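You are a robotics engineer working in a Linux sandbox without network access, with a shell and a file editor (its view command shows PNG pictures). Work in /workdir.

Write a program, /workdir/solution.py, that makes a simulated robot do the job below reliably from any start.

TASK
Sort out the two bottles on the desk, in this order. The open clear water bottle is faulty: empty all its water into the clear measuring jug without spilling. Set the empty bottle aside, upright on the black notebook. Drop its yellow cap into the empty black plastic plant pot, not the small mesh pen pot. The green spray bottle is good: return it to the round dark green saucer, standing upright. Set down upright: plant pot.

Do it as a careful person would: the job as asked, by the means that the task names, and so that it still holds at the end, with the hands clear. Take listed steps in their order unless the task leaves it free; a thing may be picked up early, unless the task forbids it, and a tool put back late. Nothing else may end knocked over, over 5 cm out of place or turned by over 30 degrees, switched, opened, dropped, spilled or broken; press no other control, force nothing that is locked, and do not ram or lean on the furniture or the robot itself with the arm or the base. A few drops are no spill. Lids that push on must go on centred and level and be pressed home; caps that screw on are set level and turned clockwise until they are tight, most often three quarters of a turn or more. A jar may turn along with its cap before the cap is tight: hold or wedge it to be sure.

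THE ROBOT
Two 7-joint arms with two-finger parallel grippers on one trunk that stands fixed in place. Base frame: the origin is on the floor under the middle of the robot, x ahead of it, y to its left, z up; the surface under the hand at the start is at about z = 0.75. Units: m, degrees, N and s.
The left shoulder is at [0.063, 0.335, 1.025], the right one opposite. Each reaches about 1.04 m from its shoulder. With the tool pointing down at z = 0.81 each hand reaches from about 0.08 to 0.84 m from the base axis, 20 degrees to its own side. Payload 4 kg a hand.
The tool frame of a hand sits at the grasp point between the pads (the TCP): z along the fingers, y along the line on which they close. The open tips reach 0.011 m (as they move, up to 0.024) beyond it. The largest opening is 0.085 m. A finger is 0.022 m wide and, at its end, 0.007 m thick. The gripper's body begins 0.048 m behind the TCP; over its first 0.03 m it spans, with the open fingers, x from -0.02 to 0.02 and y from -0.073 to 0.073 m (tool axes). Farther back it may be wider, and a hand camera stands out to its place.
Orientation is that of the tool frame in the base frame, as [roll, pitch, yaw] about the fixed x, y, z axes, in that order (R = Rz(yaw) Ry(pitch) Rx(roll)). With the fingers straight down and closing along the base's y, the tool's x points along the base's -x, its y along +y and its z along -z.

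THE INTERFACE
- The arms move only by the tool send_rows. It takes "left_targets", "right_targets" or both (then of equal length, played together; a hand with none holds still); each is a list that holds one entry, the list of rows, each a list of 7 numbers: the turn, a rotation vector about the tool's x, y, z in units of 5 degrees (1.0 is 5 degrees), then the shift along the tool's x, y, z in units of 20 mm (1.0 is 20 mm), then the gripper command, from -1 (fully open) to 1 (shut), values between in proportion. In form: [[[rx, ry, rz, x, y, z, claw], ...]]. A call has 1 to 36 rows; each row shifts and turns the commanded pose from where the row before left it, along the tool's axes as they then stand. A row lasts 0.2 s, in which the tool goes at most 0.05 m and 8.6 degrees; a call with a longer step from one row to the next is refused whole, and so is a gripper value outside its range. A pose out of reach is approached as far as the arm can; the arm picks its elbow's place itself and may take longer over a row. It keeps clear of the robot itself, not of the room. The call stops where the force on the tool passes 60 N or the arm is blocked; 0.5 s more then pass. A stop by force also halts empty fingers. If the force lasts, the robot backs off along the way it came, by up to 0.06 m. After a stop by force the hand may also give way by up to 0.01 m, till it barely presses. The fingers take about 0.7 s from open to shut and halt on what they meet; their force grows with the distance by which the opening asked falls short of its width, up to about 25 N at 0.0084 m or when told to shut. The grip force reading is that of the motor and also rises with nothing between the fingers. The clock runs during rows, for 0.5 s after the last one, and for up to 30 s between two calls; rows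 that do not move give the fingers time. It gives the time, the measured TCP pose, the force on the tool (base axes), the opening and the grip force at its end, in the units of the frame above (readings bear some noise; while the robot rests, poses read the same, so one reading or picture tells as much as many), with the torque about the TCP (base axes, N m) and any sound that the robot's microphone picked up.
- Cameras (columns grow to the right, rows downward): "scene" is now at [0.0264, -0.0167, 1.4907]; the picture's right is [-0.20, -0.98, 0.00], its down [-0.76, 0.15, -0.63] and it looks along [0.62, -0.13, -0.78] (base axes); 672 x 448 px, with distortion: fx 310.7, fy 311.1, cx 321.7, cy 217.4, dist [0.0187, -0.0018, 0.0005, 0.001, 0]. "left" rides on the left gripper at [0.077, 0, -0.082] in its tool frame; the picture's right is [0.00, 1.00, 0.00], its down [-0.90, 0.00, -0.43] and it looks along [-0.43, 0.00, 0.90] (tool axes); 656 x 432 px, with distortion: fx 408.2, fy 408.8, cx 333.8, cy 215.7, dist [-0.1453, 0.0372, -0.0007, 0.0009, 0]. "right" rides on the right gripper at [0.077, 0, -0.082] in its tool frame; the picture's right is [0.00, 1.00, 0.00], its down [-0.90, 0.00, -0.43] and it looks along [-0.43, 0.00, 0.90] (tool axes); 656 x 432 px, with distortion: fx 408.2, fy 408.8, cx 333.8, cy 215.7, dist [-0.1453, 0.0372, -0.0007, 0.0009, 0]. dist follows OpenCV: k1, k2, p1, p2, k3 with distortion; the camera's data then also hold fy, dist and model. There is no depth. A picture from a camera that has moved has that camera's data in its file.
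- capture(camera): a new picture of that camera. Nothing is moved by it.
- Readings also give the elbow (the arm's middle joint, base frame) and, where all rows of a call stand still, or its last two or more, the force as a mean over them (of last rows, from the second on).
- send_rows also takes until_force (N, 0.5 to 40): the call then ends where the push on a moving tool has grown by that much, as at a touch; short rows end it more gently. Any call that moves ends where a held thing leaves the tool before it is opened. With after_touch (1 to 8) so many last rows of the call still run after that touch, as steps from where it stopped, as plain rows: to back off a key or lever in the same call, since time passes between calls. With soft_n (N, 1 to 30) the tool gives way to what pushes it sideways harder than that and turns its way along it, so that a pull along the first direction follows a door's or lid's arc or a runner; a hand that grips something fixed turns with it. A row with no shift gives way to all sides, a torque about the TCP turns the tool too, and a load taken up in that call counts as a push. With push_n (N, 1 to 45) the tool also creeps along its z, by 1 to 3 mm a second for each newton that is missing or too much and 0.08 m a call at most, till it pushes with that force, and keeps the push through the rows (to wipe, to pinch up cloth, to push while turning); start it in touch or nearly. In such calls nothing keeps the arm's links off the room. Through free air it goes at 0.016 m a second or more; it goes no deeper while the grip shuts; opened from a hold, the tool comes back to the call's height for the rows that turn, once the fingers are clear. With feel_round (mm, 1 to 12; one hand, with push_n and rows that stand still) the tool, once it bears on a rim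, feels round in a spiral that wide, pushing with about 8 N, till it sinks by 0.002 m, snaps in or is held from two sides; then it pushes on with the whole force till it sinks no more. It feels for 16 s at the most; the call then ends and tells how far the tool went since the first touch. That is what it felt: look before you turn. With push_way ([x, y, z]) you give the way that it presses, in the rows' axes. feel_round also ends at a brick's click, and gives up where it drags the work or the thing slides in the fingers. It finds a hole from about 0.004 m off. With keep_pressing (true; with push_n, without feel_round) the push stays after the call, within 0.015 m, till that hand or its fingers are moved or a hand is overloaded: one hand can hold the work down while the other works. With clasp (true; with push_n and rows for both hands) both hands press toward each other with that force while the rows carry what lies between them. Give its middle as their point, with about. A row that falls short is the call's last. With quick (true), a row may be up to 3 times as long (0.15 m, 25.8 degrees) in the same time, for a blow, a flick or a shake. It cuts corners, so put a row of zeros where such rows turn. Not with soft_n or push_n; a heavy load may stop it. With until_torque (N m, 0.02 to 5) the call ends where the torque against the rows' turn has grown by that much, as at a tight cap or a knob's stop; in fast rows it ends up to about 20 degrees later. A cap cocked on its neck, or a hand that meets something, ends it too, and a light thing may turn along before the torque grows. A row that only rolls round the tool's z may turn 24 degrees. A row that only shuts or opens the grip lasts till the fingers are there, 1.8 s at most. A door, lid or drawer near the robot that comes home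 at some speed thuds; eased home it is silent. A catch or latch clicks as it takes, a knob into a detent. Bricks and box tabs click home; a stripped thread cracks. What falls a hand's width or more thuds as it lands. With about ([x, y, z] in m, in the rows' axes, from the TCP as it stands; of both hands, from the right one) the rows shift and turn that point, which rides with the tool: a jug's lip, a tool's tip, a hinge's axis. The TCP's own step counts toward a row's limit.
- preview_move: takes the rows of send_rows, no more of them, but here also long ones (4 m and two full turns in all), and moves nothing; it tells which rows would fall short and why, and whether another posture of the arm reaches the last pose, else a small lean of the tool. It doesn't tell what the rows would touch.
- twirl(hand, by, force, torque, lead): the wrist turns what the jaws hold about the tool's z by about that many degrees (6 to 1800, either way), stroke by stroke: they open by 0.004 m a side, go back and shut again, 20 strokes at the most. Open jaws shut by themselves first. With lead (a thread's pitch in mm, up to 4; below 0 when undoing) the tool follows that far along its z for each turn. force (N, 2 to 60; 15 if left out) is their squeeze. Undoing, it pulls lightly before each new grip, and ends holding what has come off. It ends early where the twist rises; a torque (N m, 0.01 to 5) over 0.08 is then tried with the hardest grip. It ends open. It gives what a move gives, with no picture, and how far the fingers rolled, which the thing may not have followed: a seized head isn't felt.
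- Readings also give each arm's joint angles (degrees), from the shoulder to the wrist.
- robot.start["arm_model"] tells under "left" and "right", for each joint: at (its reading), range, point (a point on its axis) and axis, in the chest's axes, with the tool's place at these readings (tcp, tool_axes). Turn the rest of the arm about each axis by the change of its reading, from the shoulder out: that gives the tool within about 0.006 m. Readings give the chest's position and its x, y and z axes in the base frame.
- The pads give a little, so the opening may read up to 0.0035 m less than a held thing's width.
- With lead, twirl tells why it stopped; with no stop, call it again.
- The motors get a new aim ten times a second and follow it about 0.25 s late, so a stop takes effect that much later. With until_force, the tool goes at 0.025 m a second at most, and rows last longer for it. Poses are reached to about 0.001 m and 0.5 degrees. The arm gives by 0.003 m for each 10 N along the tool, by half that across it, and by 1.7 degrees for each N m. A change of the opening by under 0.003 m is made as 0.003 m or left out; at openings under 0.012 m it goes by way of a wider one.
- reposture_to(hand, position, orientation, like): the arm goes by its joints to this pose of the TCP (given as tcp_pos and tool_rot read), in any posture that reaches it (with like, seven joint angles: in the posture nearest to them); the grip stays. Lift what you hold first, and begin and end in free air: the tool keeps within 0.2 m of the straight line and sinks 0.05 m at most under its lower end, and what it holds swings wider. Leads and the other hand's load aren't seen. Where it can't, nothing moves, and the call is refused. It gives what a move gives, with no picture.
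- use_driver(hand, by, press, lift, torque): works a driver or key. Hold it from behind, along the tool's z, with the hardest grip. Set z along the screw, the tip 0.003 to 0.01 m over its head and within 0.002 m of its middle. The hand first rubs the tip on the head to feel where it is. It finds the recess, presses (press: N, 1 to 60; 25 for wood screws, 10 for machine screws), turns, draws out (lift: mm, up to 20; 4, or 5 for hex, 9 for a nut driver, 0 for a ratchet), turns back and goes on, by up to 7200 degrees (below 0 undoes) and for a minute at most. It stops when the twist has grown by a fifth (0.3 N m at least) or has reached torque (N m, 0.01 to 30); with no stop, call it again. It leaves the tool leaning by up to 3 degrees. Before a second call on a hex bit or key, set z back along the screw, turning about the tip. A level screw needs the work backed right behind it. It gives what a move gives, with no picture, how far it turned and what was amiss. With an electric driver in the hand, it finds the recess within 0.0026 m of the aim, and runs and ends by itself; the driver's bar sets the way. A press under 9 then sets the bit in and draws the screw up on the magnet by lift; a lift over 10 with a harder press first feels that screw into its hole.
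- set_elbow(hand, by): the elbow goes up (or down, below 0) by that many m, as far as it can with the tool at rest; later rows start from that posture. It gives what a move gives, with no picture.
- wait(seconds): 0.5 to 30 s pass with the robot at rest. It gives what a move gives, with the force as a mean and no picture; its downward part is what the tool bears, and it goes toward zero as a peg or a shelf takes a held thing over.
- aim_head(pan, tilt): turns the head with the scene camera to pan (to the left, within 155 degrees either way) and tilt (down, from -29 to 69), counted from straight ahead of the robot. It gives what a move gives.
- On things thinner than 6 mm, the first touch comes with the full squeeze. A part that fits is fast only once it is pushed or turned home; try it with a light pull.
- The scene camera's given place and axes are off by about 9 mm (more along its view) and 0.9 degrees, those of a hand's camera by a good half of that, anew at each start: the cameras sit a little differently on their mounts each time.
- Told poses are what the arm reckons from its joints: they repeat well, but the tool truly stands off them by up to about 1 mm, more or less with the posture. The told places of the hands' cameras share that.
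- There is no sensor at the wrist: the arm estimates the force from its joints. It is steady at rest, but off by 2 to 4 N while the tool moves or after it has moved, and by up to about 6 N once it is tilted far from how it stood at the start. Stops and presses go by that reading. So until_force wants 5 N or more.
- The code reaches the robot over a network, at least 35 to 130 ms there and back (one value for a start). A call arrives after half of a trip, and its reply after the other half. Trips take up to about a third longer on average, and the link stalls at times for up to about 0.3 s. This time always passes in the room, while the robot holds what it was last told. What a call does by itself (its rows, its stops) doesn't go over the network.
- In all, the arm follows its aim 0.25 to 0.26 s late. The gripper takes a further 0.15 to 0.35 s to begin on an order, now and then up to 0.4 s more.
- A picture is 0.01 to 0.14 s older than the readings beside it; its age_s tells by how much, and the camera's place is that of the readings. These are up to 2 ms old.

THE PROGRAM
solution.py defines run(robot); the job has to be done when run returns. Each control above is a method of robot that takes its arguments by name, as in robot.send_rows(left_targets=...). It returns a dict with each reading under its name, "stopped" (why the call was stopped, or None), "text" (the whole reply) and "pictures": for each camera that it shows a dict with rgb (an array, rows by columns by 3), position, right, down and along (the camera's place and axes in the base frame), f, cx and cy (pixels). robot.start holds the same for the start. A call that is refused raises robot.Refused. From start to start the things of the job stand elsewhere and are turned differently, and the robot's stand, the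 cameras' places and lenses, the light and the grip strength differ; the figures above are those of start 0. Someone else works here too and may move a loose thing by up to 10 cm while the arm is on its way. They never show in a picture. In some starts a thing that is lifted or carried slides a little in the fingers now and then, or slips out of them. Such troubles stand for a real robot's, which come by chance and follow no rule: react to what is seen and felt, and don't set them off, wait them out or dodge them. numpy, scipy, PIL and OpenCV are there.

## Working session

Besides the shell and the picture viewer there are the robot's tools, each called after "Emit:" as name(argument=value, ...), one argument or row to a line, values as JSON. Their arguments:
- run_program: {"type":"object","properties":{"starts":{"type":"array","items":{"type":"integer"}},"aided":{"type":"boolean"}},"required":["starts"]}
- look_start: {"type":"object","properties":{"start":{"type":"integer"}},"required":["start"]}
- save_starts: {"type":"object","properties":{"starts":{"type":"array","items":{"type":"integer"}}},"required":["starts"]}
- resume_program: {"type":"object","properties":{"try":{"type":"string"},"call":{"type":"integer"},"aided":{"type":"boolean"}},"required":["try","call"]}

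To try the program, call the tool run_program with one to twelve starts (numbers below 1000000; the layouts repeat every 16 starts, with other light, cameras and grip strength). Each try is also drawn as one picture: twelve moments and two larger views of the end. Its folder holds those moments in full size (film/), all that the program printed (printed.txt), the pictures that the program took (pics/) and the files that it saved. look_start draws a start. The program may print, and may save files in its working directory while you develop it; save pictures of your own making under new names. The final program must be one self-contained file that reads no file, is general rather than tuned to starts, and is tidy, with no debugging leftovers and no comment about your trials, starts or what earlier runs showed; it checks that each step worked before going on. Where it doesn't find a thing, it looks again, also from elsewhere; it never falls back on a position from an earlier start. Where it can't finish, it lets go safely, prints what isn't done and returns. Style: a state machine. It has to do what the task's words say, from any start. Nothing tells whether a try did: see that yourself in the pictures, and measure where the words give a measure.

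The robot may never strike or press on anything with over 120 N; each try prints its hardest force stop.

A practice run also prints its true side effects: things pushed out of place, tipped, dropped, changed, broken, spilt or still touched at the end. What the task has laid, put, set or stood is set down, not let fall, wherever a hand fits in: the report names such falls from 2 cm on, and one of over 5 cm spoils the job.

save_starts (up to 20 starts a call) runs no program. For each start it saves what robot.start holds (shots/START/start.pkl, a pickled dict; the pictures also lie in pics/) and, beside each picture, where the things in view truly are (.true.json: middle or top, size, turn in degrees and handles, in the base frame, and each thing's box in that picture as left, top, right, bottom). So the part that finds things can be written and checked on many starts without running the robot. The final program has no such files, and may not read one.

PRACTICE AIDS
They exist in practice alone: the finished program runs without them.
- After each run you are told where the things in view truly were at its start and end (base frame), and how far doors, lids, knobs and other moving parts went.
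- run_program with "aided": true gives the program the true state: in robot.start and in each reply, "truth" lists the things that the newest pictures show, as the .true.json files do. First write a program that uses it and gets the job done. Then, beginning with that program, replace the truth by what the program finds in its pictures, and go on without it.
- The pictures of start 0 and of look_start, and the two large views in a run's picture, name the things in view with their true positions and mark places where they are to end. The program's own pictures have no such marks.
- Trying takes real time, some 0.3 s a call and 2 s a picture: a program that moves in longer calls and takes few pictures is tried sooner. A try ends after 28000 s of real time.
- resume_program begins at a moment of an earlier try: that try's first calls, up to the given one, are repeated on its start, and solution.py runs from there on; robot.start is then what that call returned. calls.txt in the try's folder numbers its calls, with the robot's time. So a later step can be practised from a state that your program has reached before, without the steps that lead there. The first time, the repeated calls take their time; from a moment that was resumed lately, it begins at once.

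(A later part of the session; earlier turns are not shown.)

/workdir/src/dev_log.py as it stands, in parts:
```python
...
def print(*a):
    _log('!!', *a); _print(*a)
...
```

View /workdir/view/check_0.jpg

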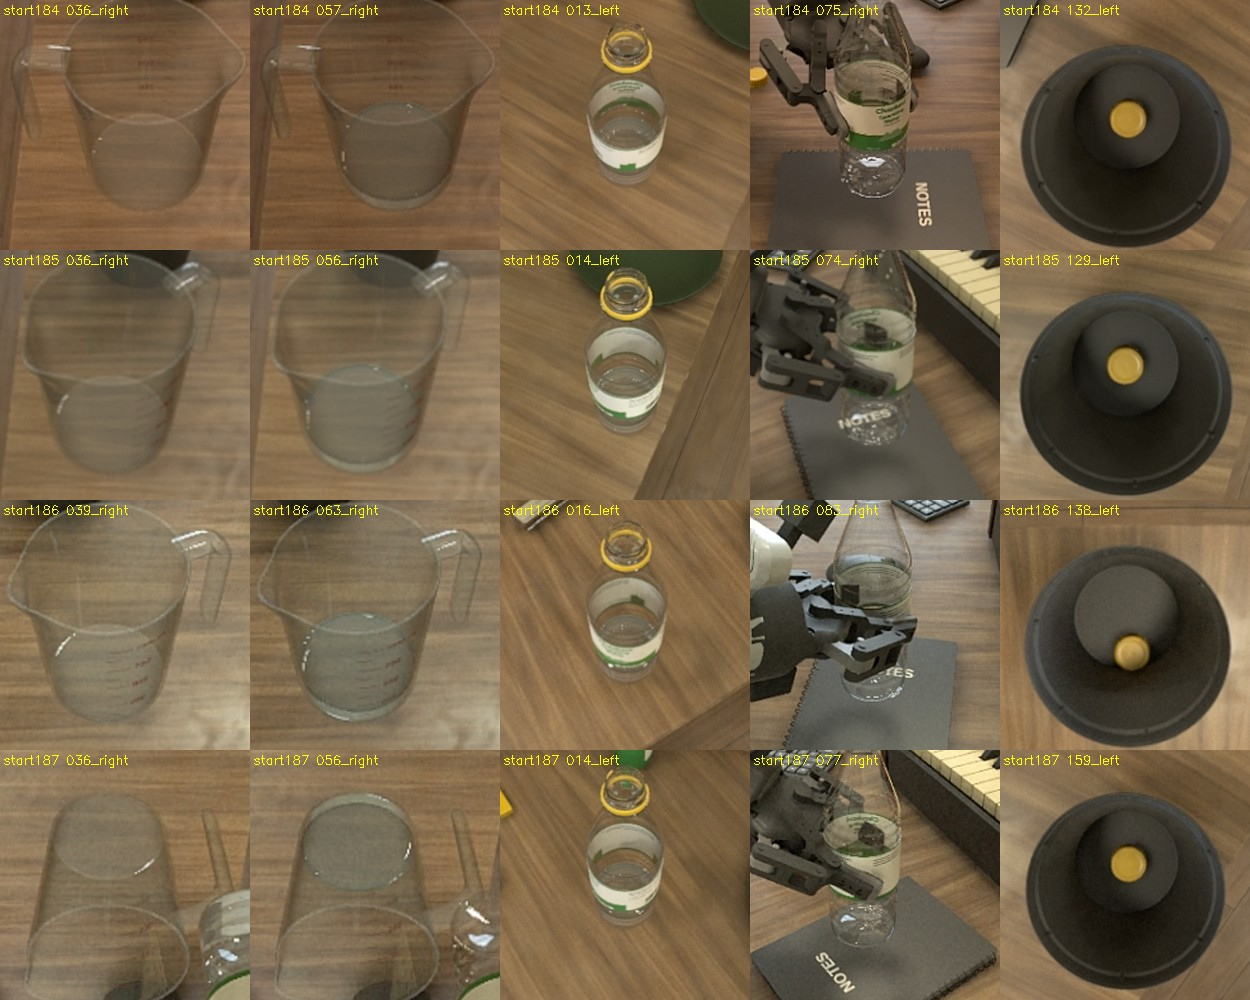

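View /workdir/view/check_1.jpg

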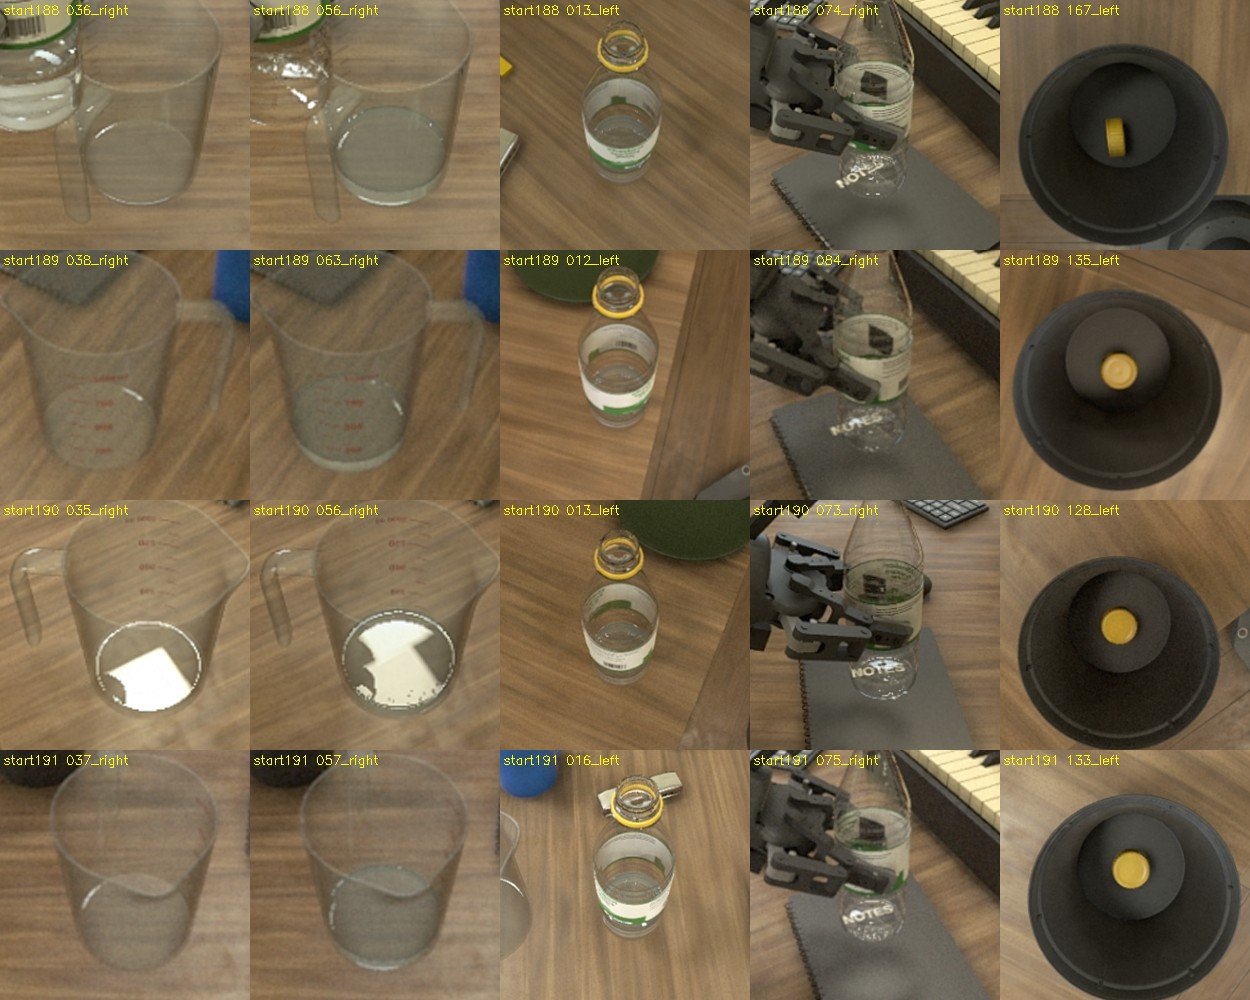

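View /workdir/view/check_2.jpg

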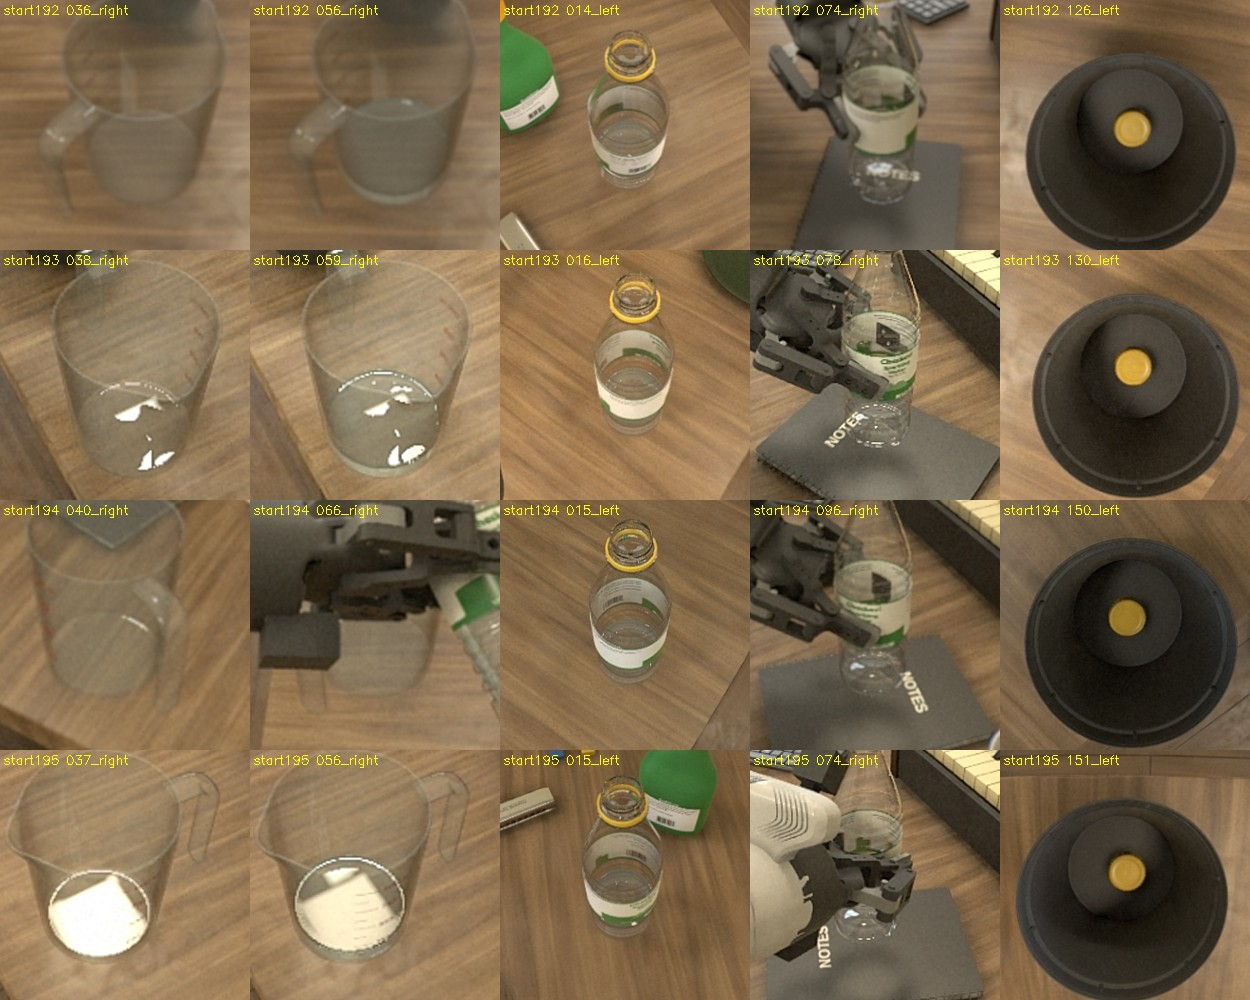

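View /workdir/runs/029_start194/film.png

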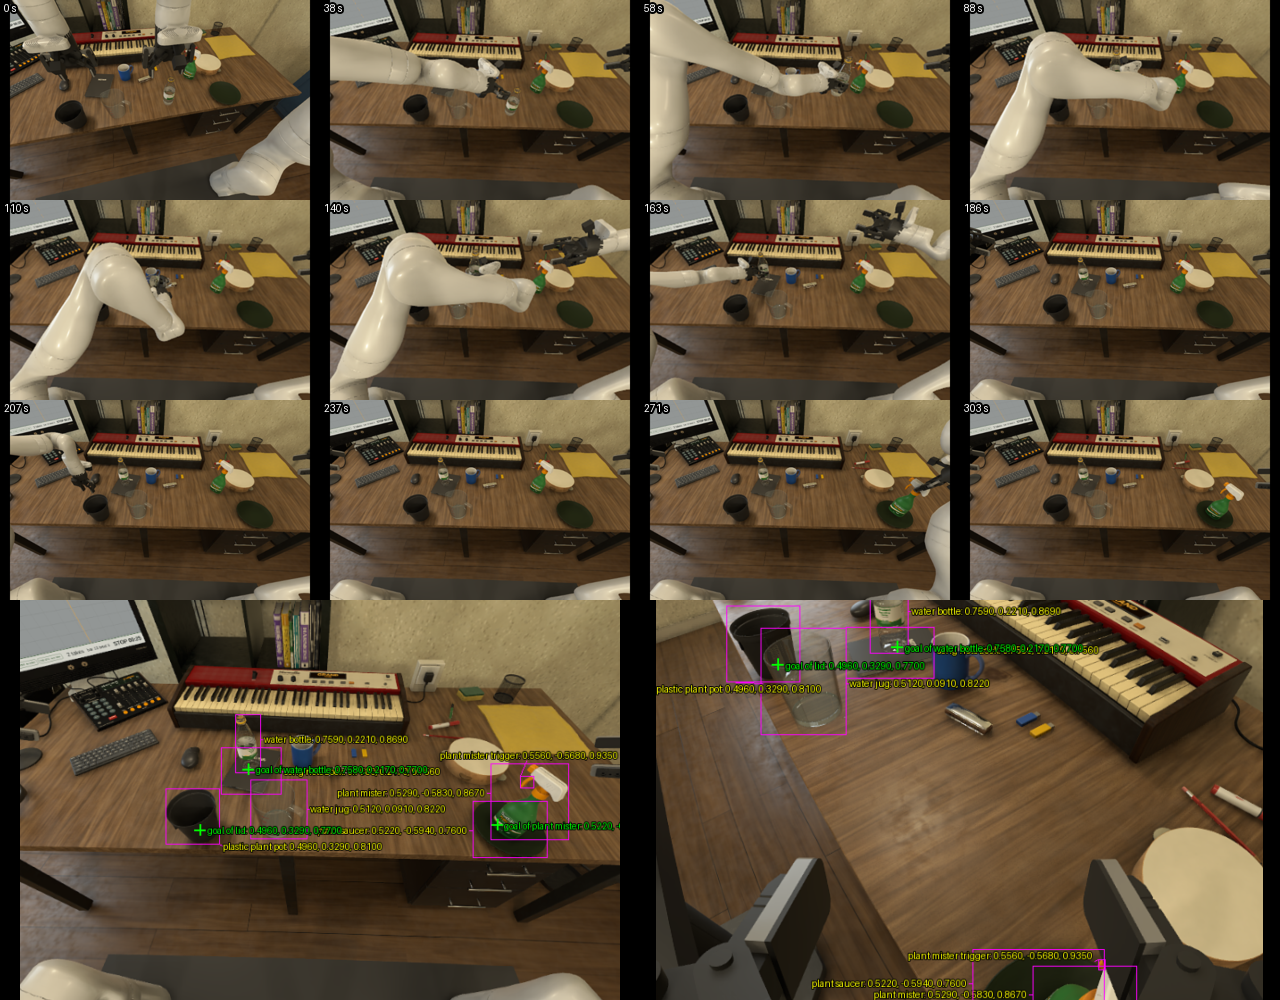

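```bash
cd /workdir && ls runs/029_start194/pics/*right.png | sed -n 5,14p | xargs -n1 basename | tr '\n' ' '; python3 - <<'E'
import cv2,glob,numpy as np,os
fs=sorted(glob.glob('runs/029_start194/pics/*_right.png'))
num=lambda f:int(os.path.basename(f)[:3])
a=[f for f in fs if 52<=num(f)<=80]
print([os.path.basename(f) for f in a])
ims=[cv2.putText(cv2.imread(f),os.path.basename(f),(8,20),0,.6,(0,255,255),2) for f in a][:4]
while len(ims)%2: ims.append(ims[0]*0)
cv2.imwrite('view/pour194.jpg',np.vstack([np.hstack(ims[i:i+2]) for i in range(0,len(ims),2)]))
T=[]
for d in sorted(glob.glob('runs/02[89]_start*')):
    f=sorted(glob.glob(d+'/pics/*_scene.png'))[-1]
    im=cv2.imread(f)[90:290,130:600]; im=cv2.resize(im,(400,170),interpolation=cv2.INTER_AREA)
    T.append(cv2.putText(im,d[-3:],(4,16),0,.55,(0,255,255),2))
cv2.imwrite('view/ends.jpg',np.vstack([np.hstack(T[i:i+4]) for i in range(0,24,4)]),[1,90])
E
```

```text
027_right.png 040_right.png 055_right.png 059_right.png 066_right.png 078_right.png 085_right.png 089_right.png 093_right.png 096_right.png ['055_right.png', '059_right.png', '066_right.png', '078_right.png']
```

View /workdir/view/pour194.jpg

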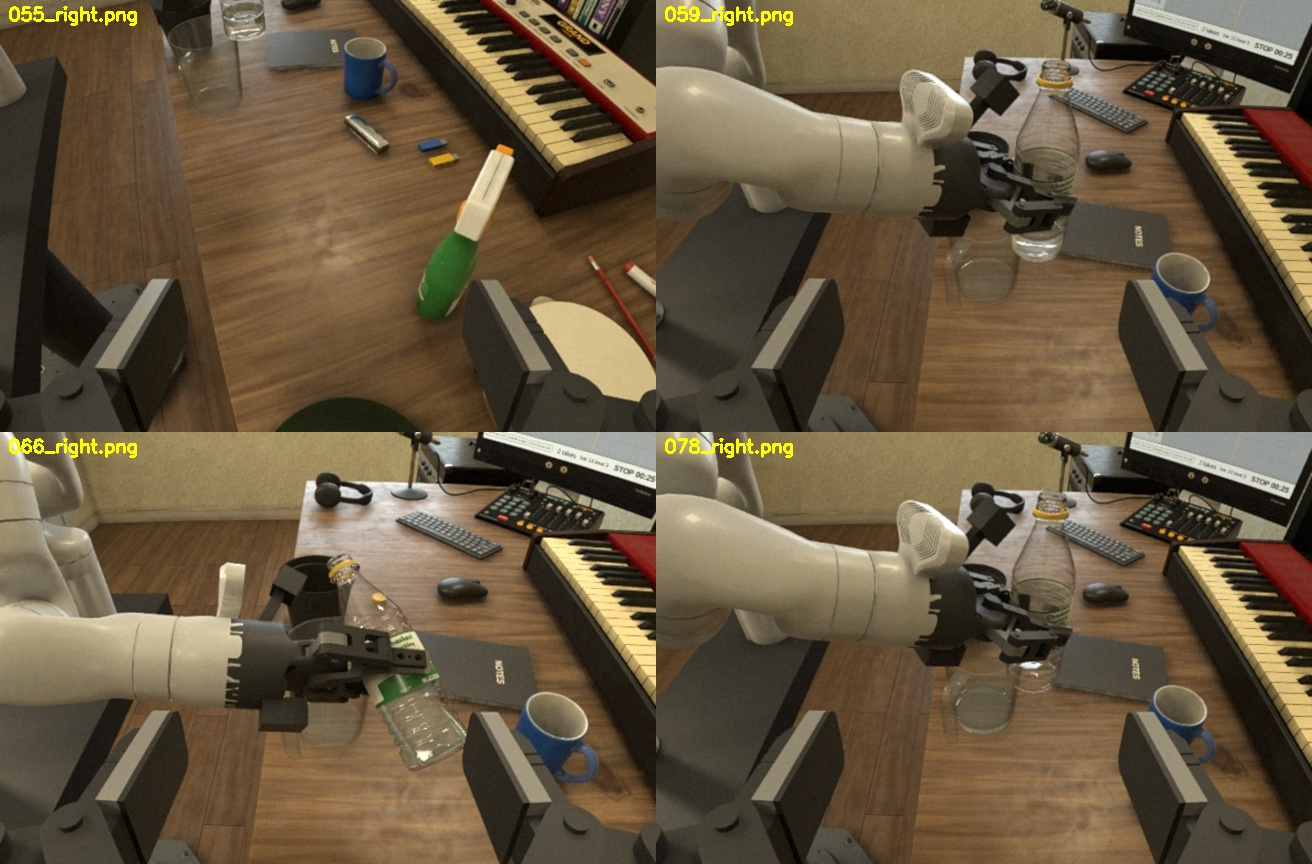

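View /workdir/view/ends.jpg

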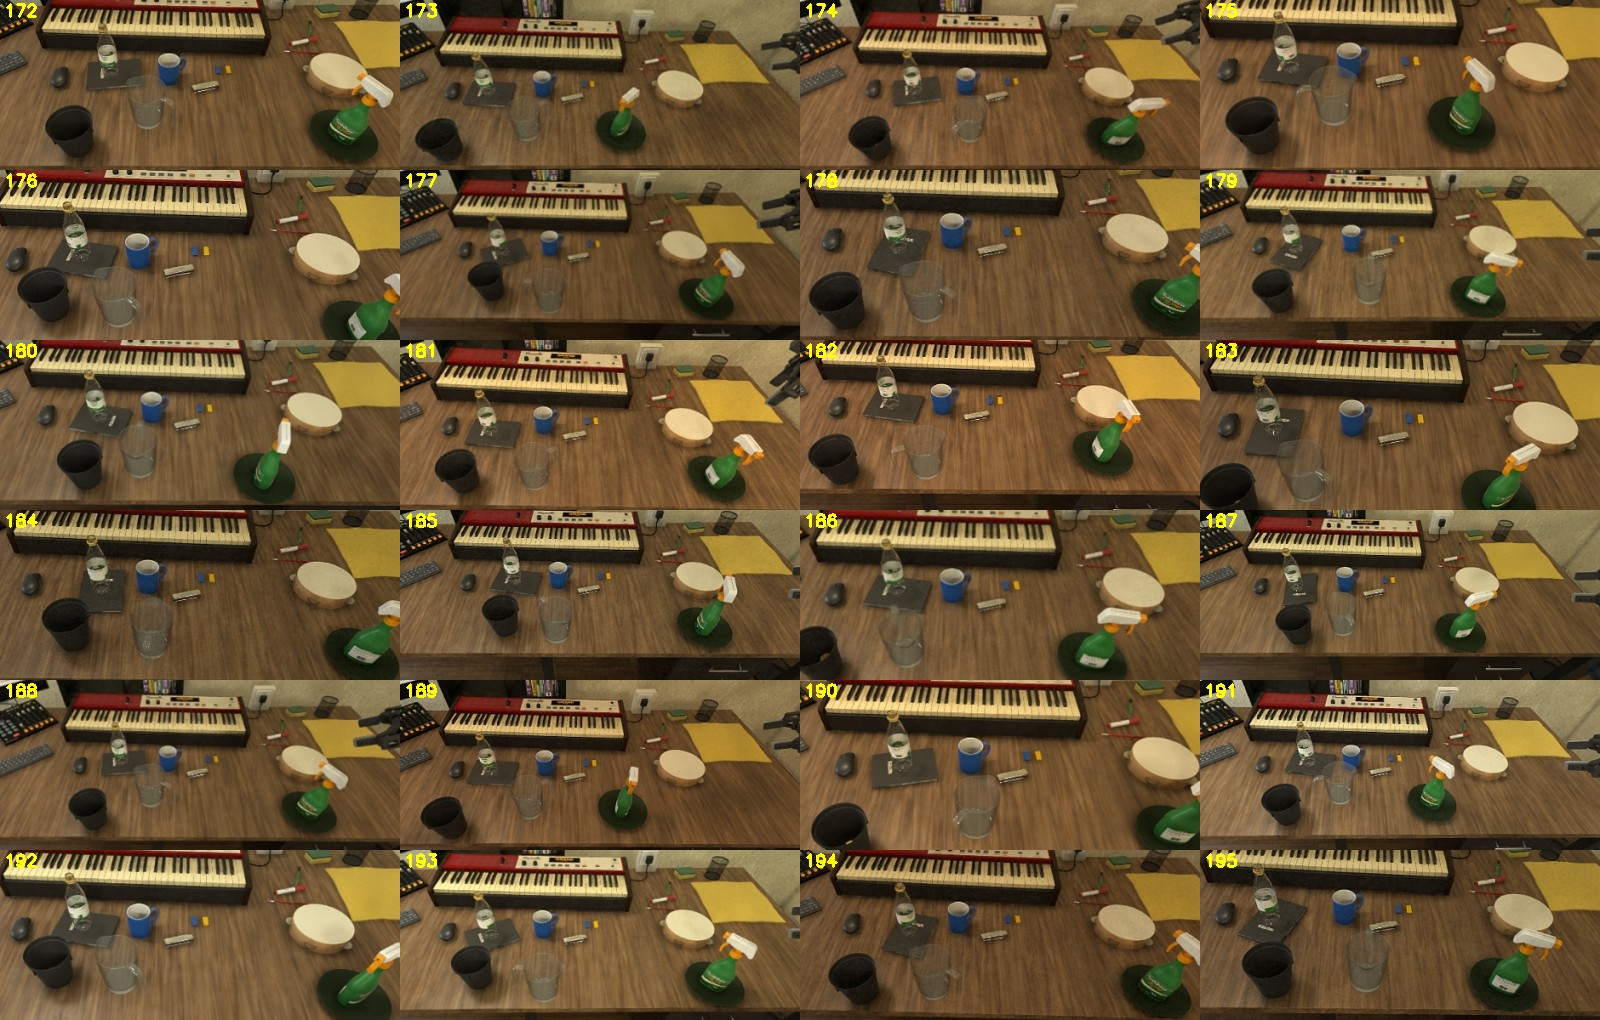

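```bash
cd /workdir && for d in runs/02[89]_start*; do cmp -s $d/solution.py solution.py || echo differs $d; done; cat runs/02[89]_start*/printed.txt | cut -c1-110; grep -c "Not done" runs/02[89]_start*/printed.txt | grep -v ":0"
```

```text
take_sprayer: the right hand was stopped: stopped in row 7 (right hand): the held thing left the tool; the com
stand_bottle: the left hand was stopped: stopped in row 4 (left hand): the held thing left the tool; the comma
stand_sprayer: the right hand was stopped: stopped in row 10 (right hand): the held thing left the tool; the c
take_cap: the pot has moved
take_cap: the left hand was stopped: stopped in row 10 (left hand): the held thing left the tool; the commande
take_sprayer: the right hand was stopped: stopped in row 5 (right hand): the held thing left the tool; the com
pour: reposture_to was refused: it found no way there; nothing moved
take_cap: the pot has moved
```

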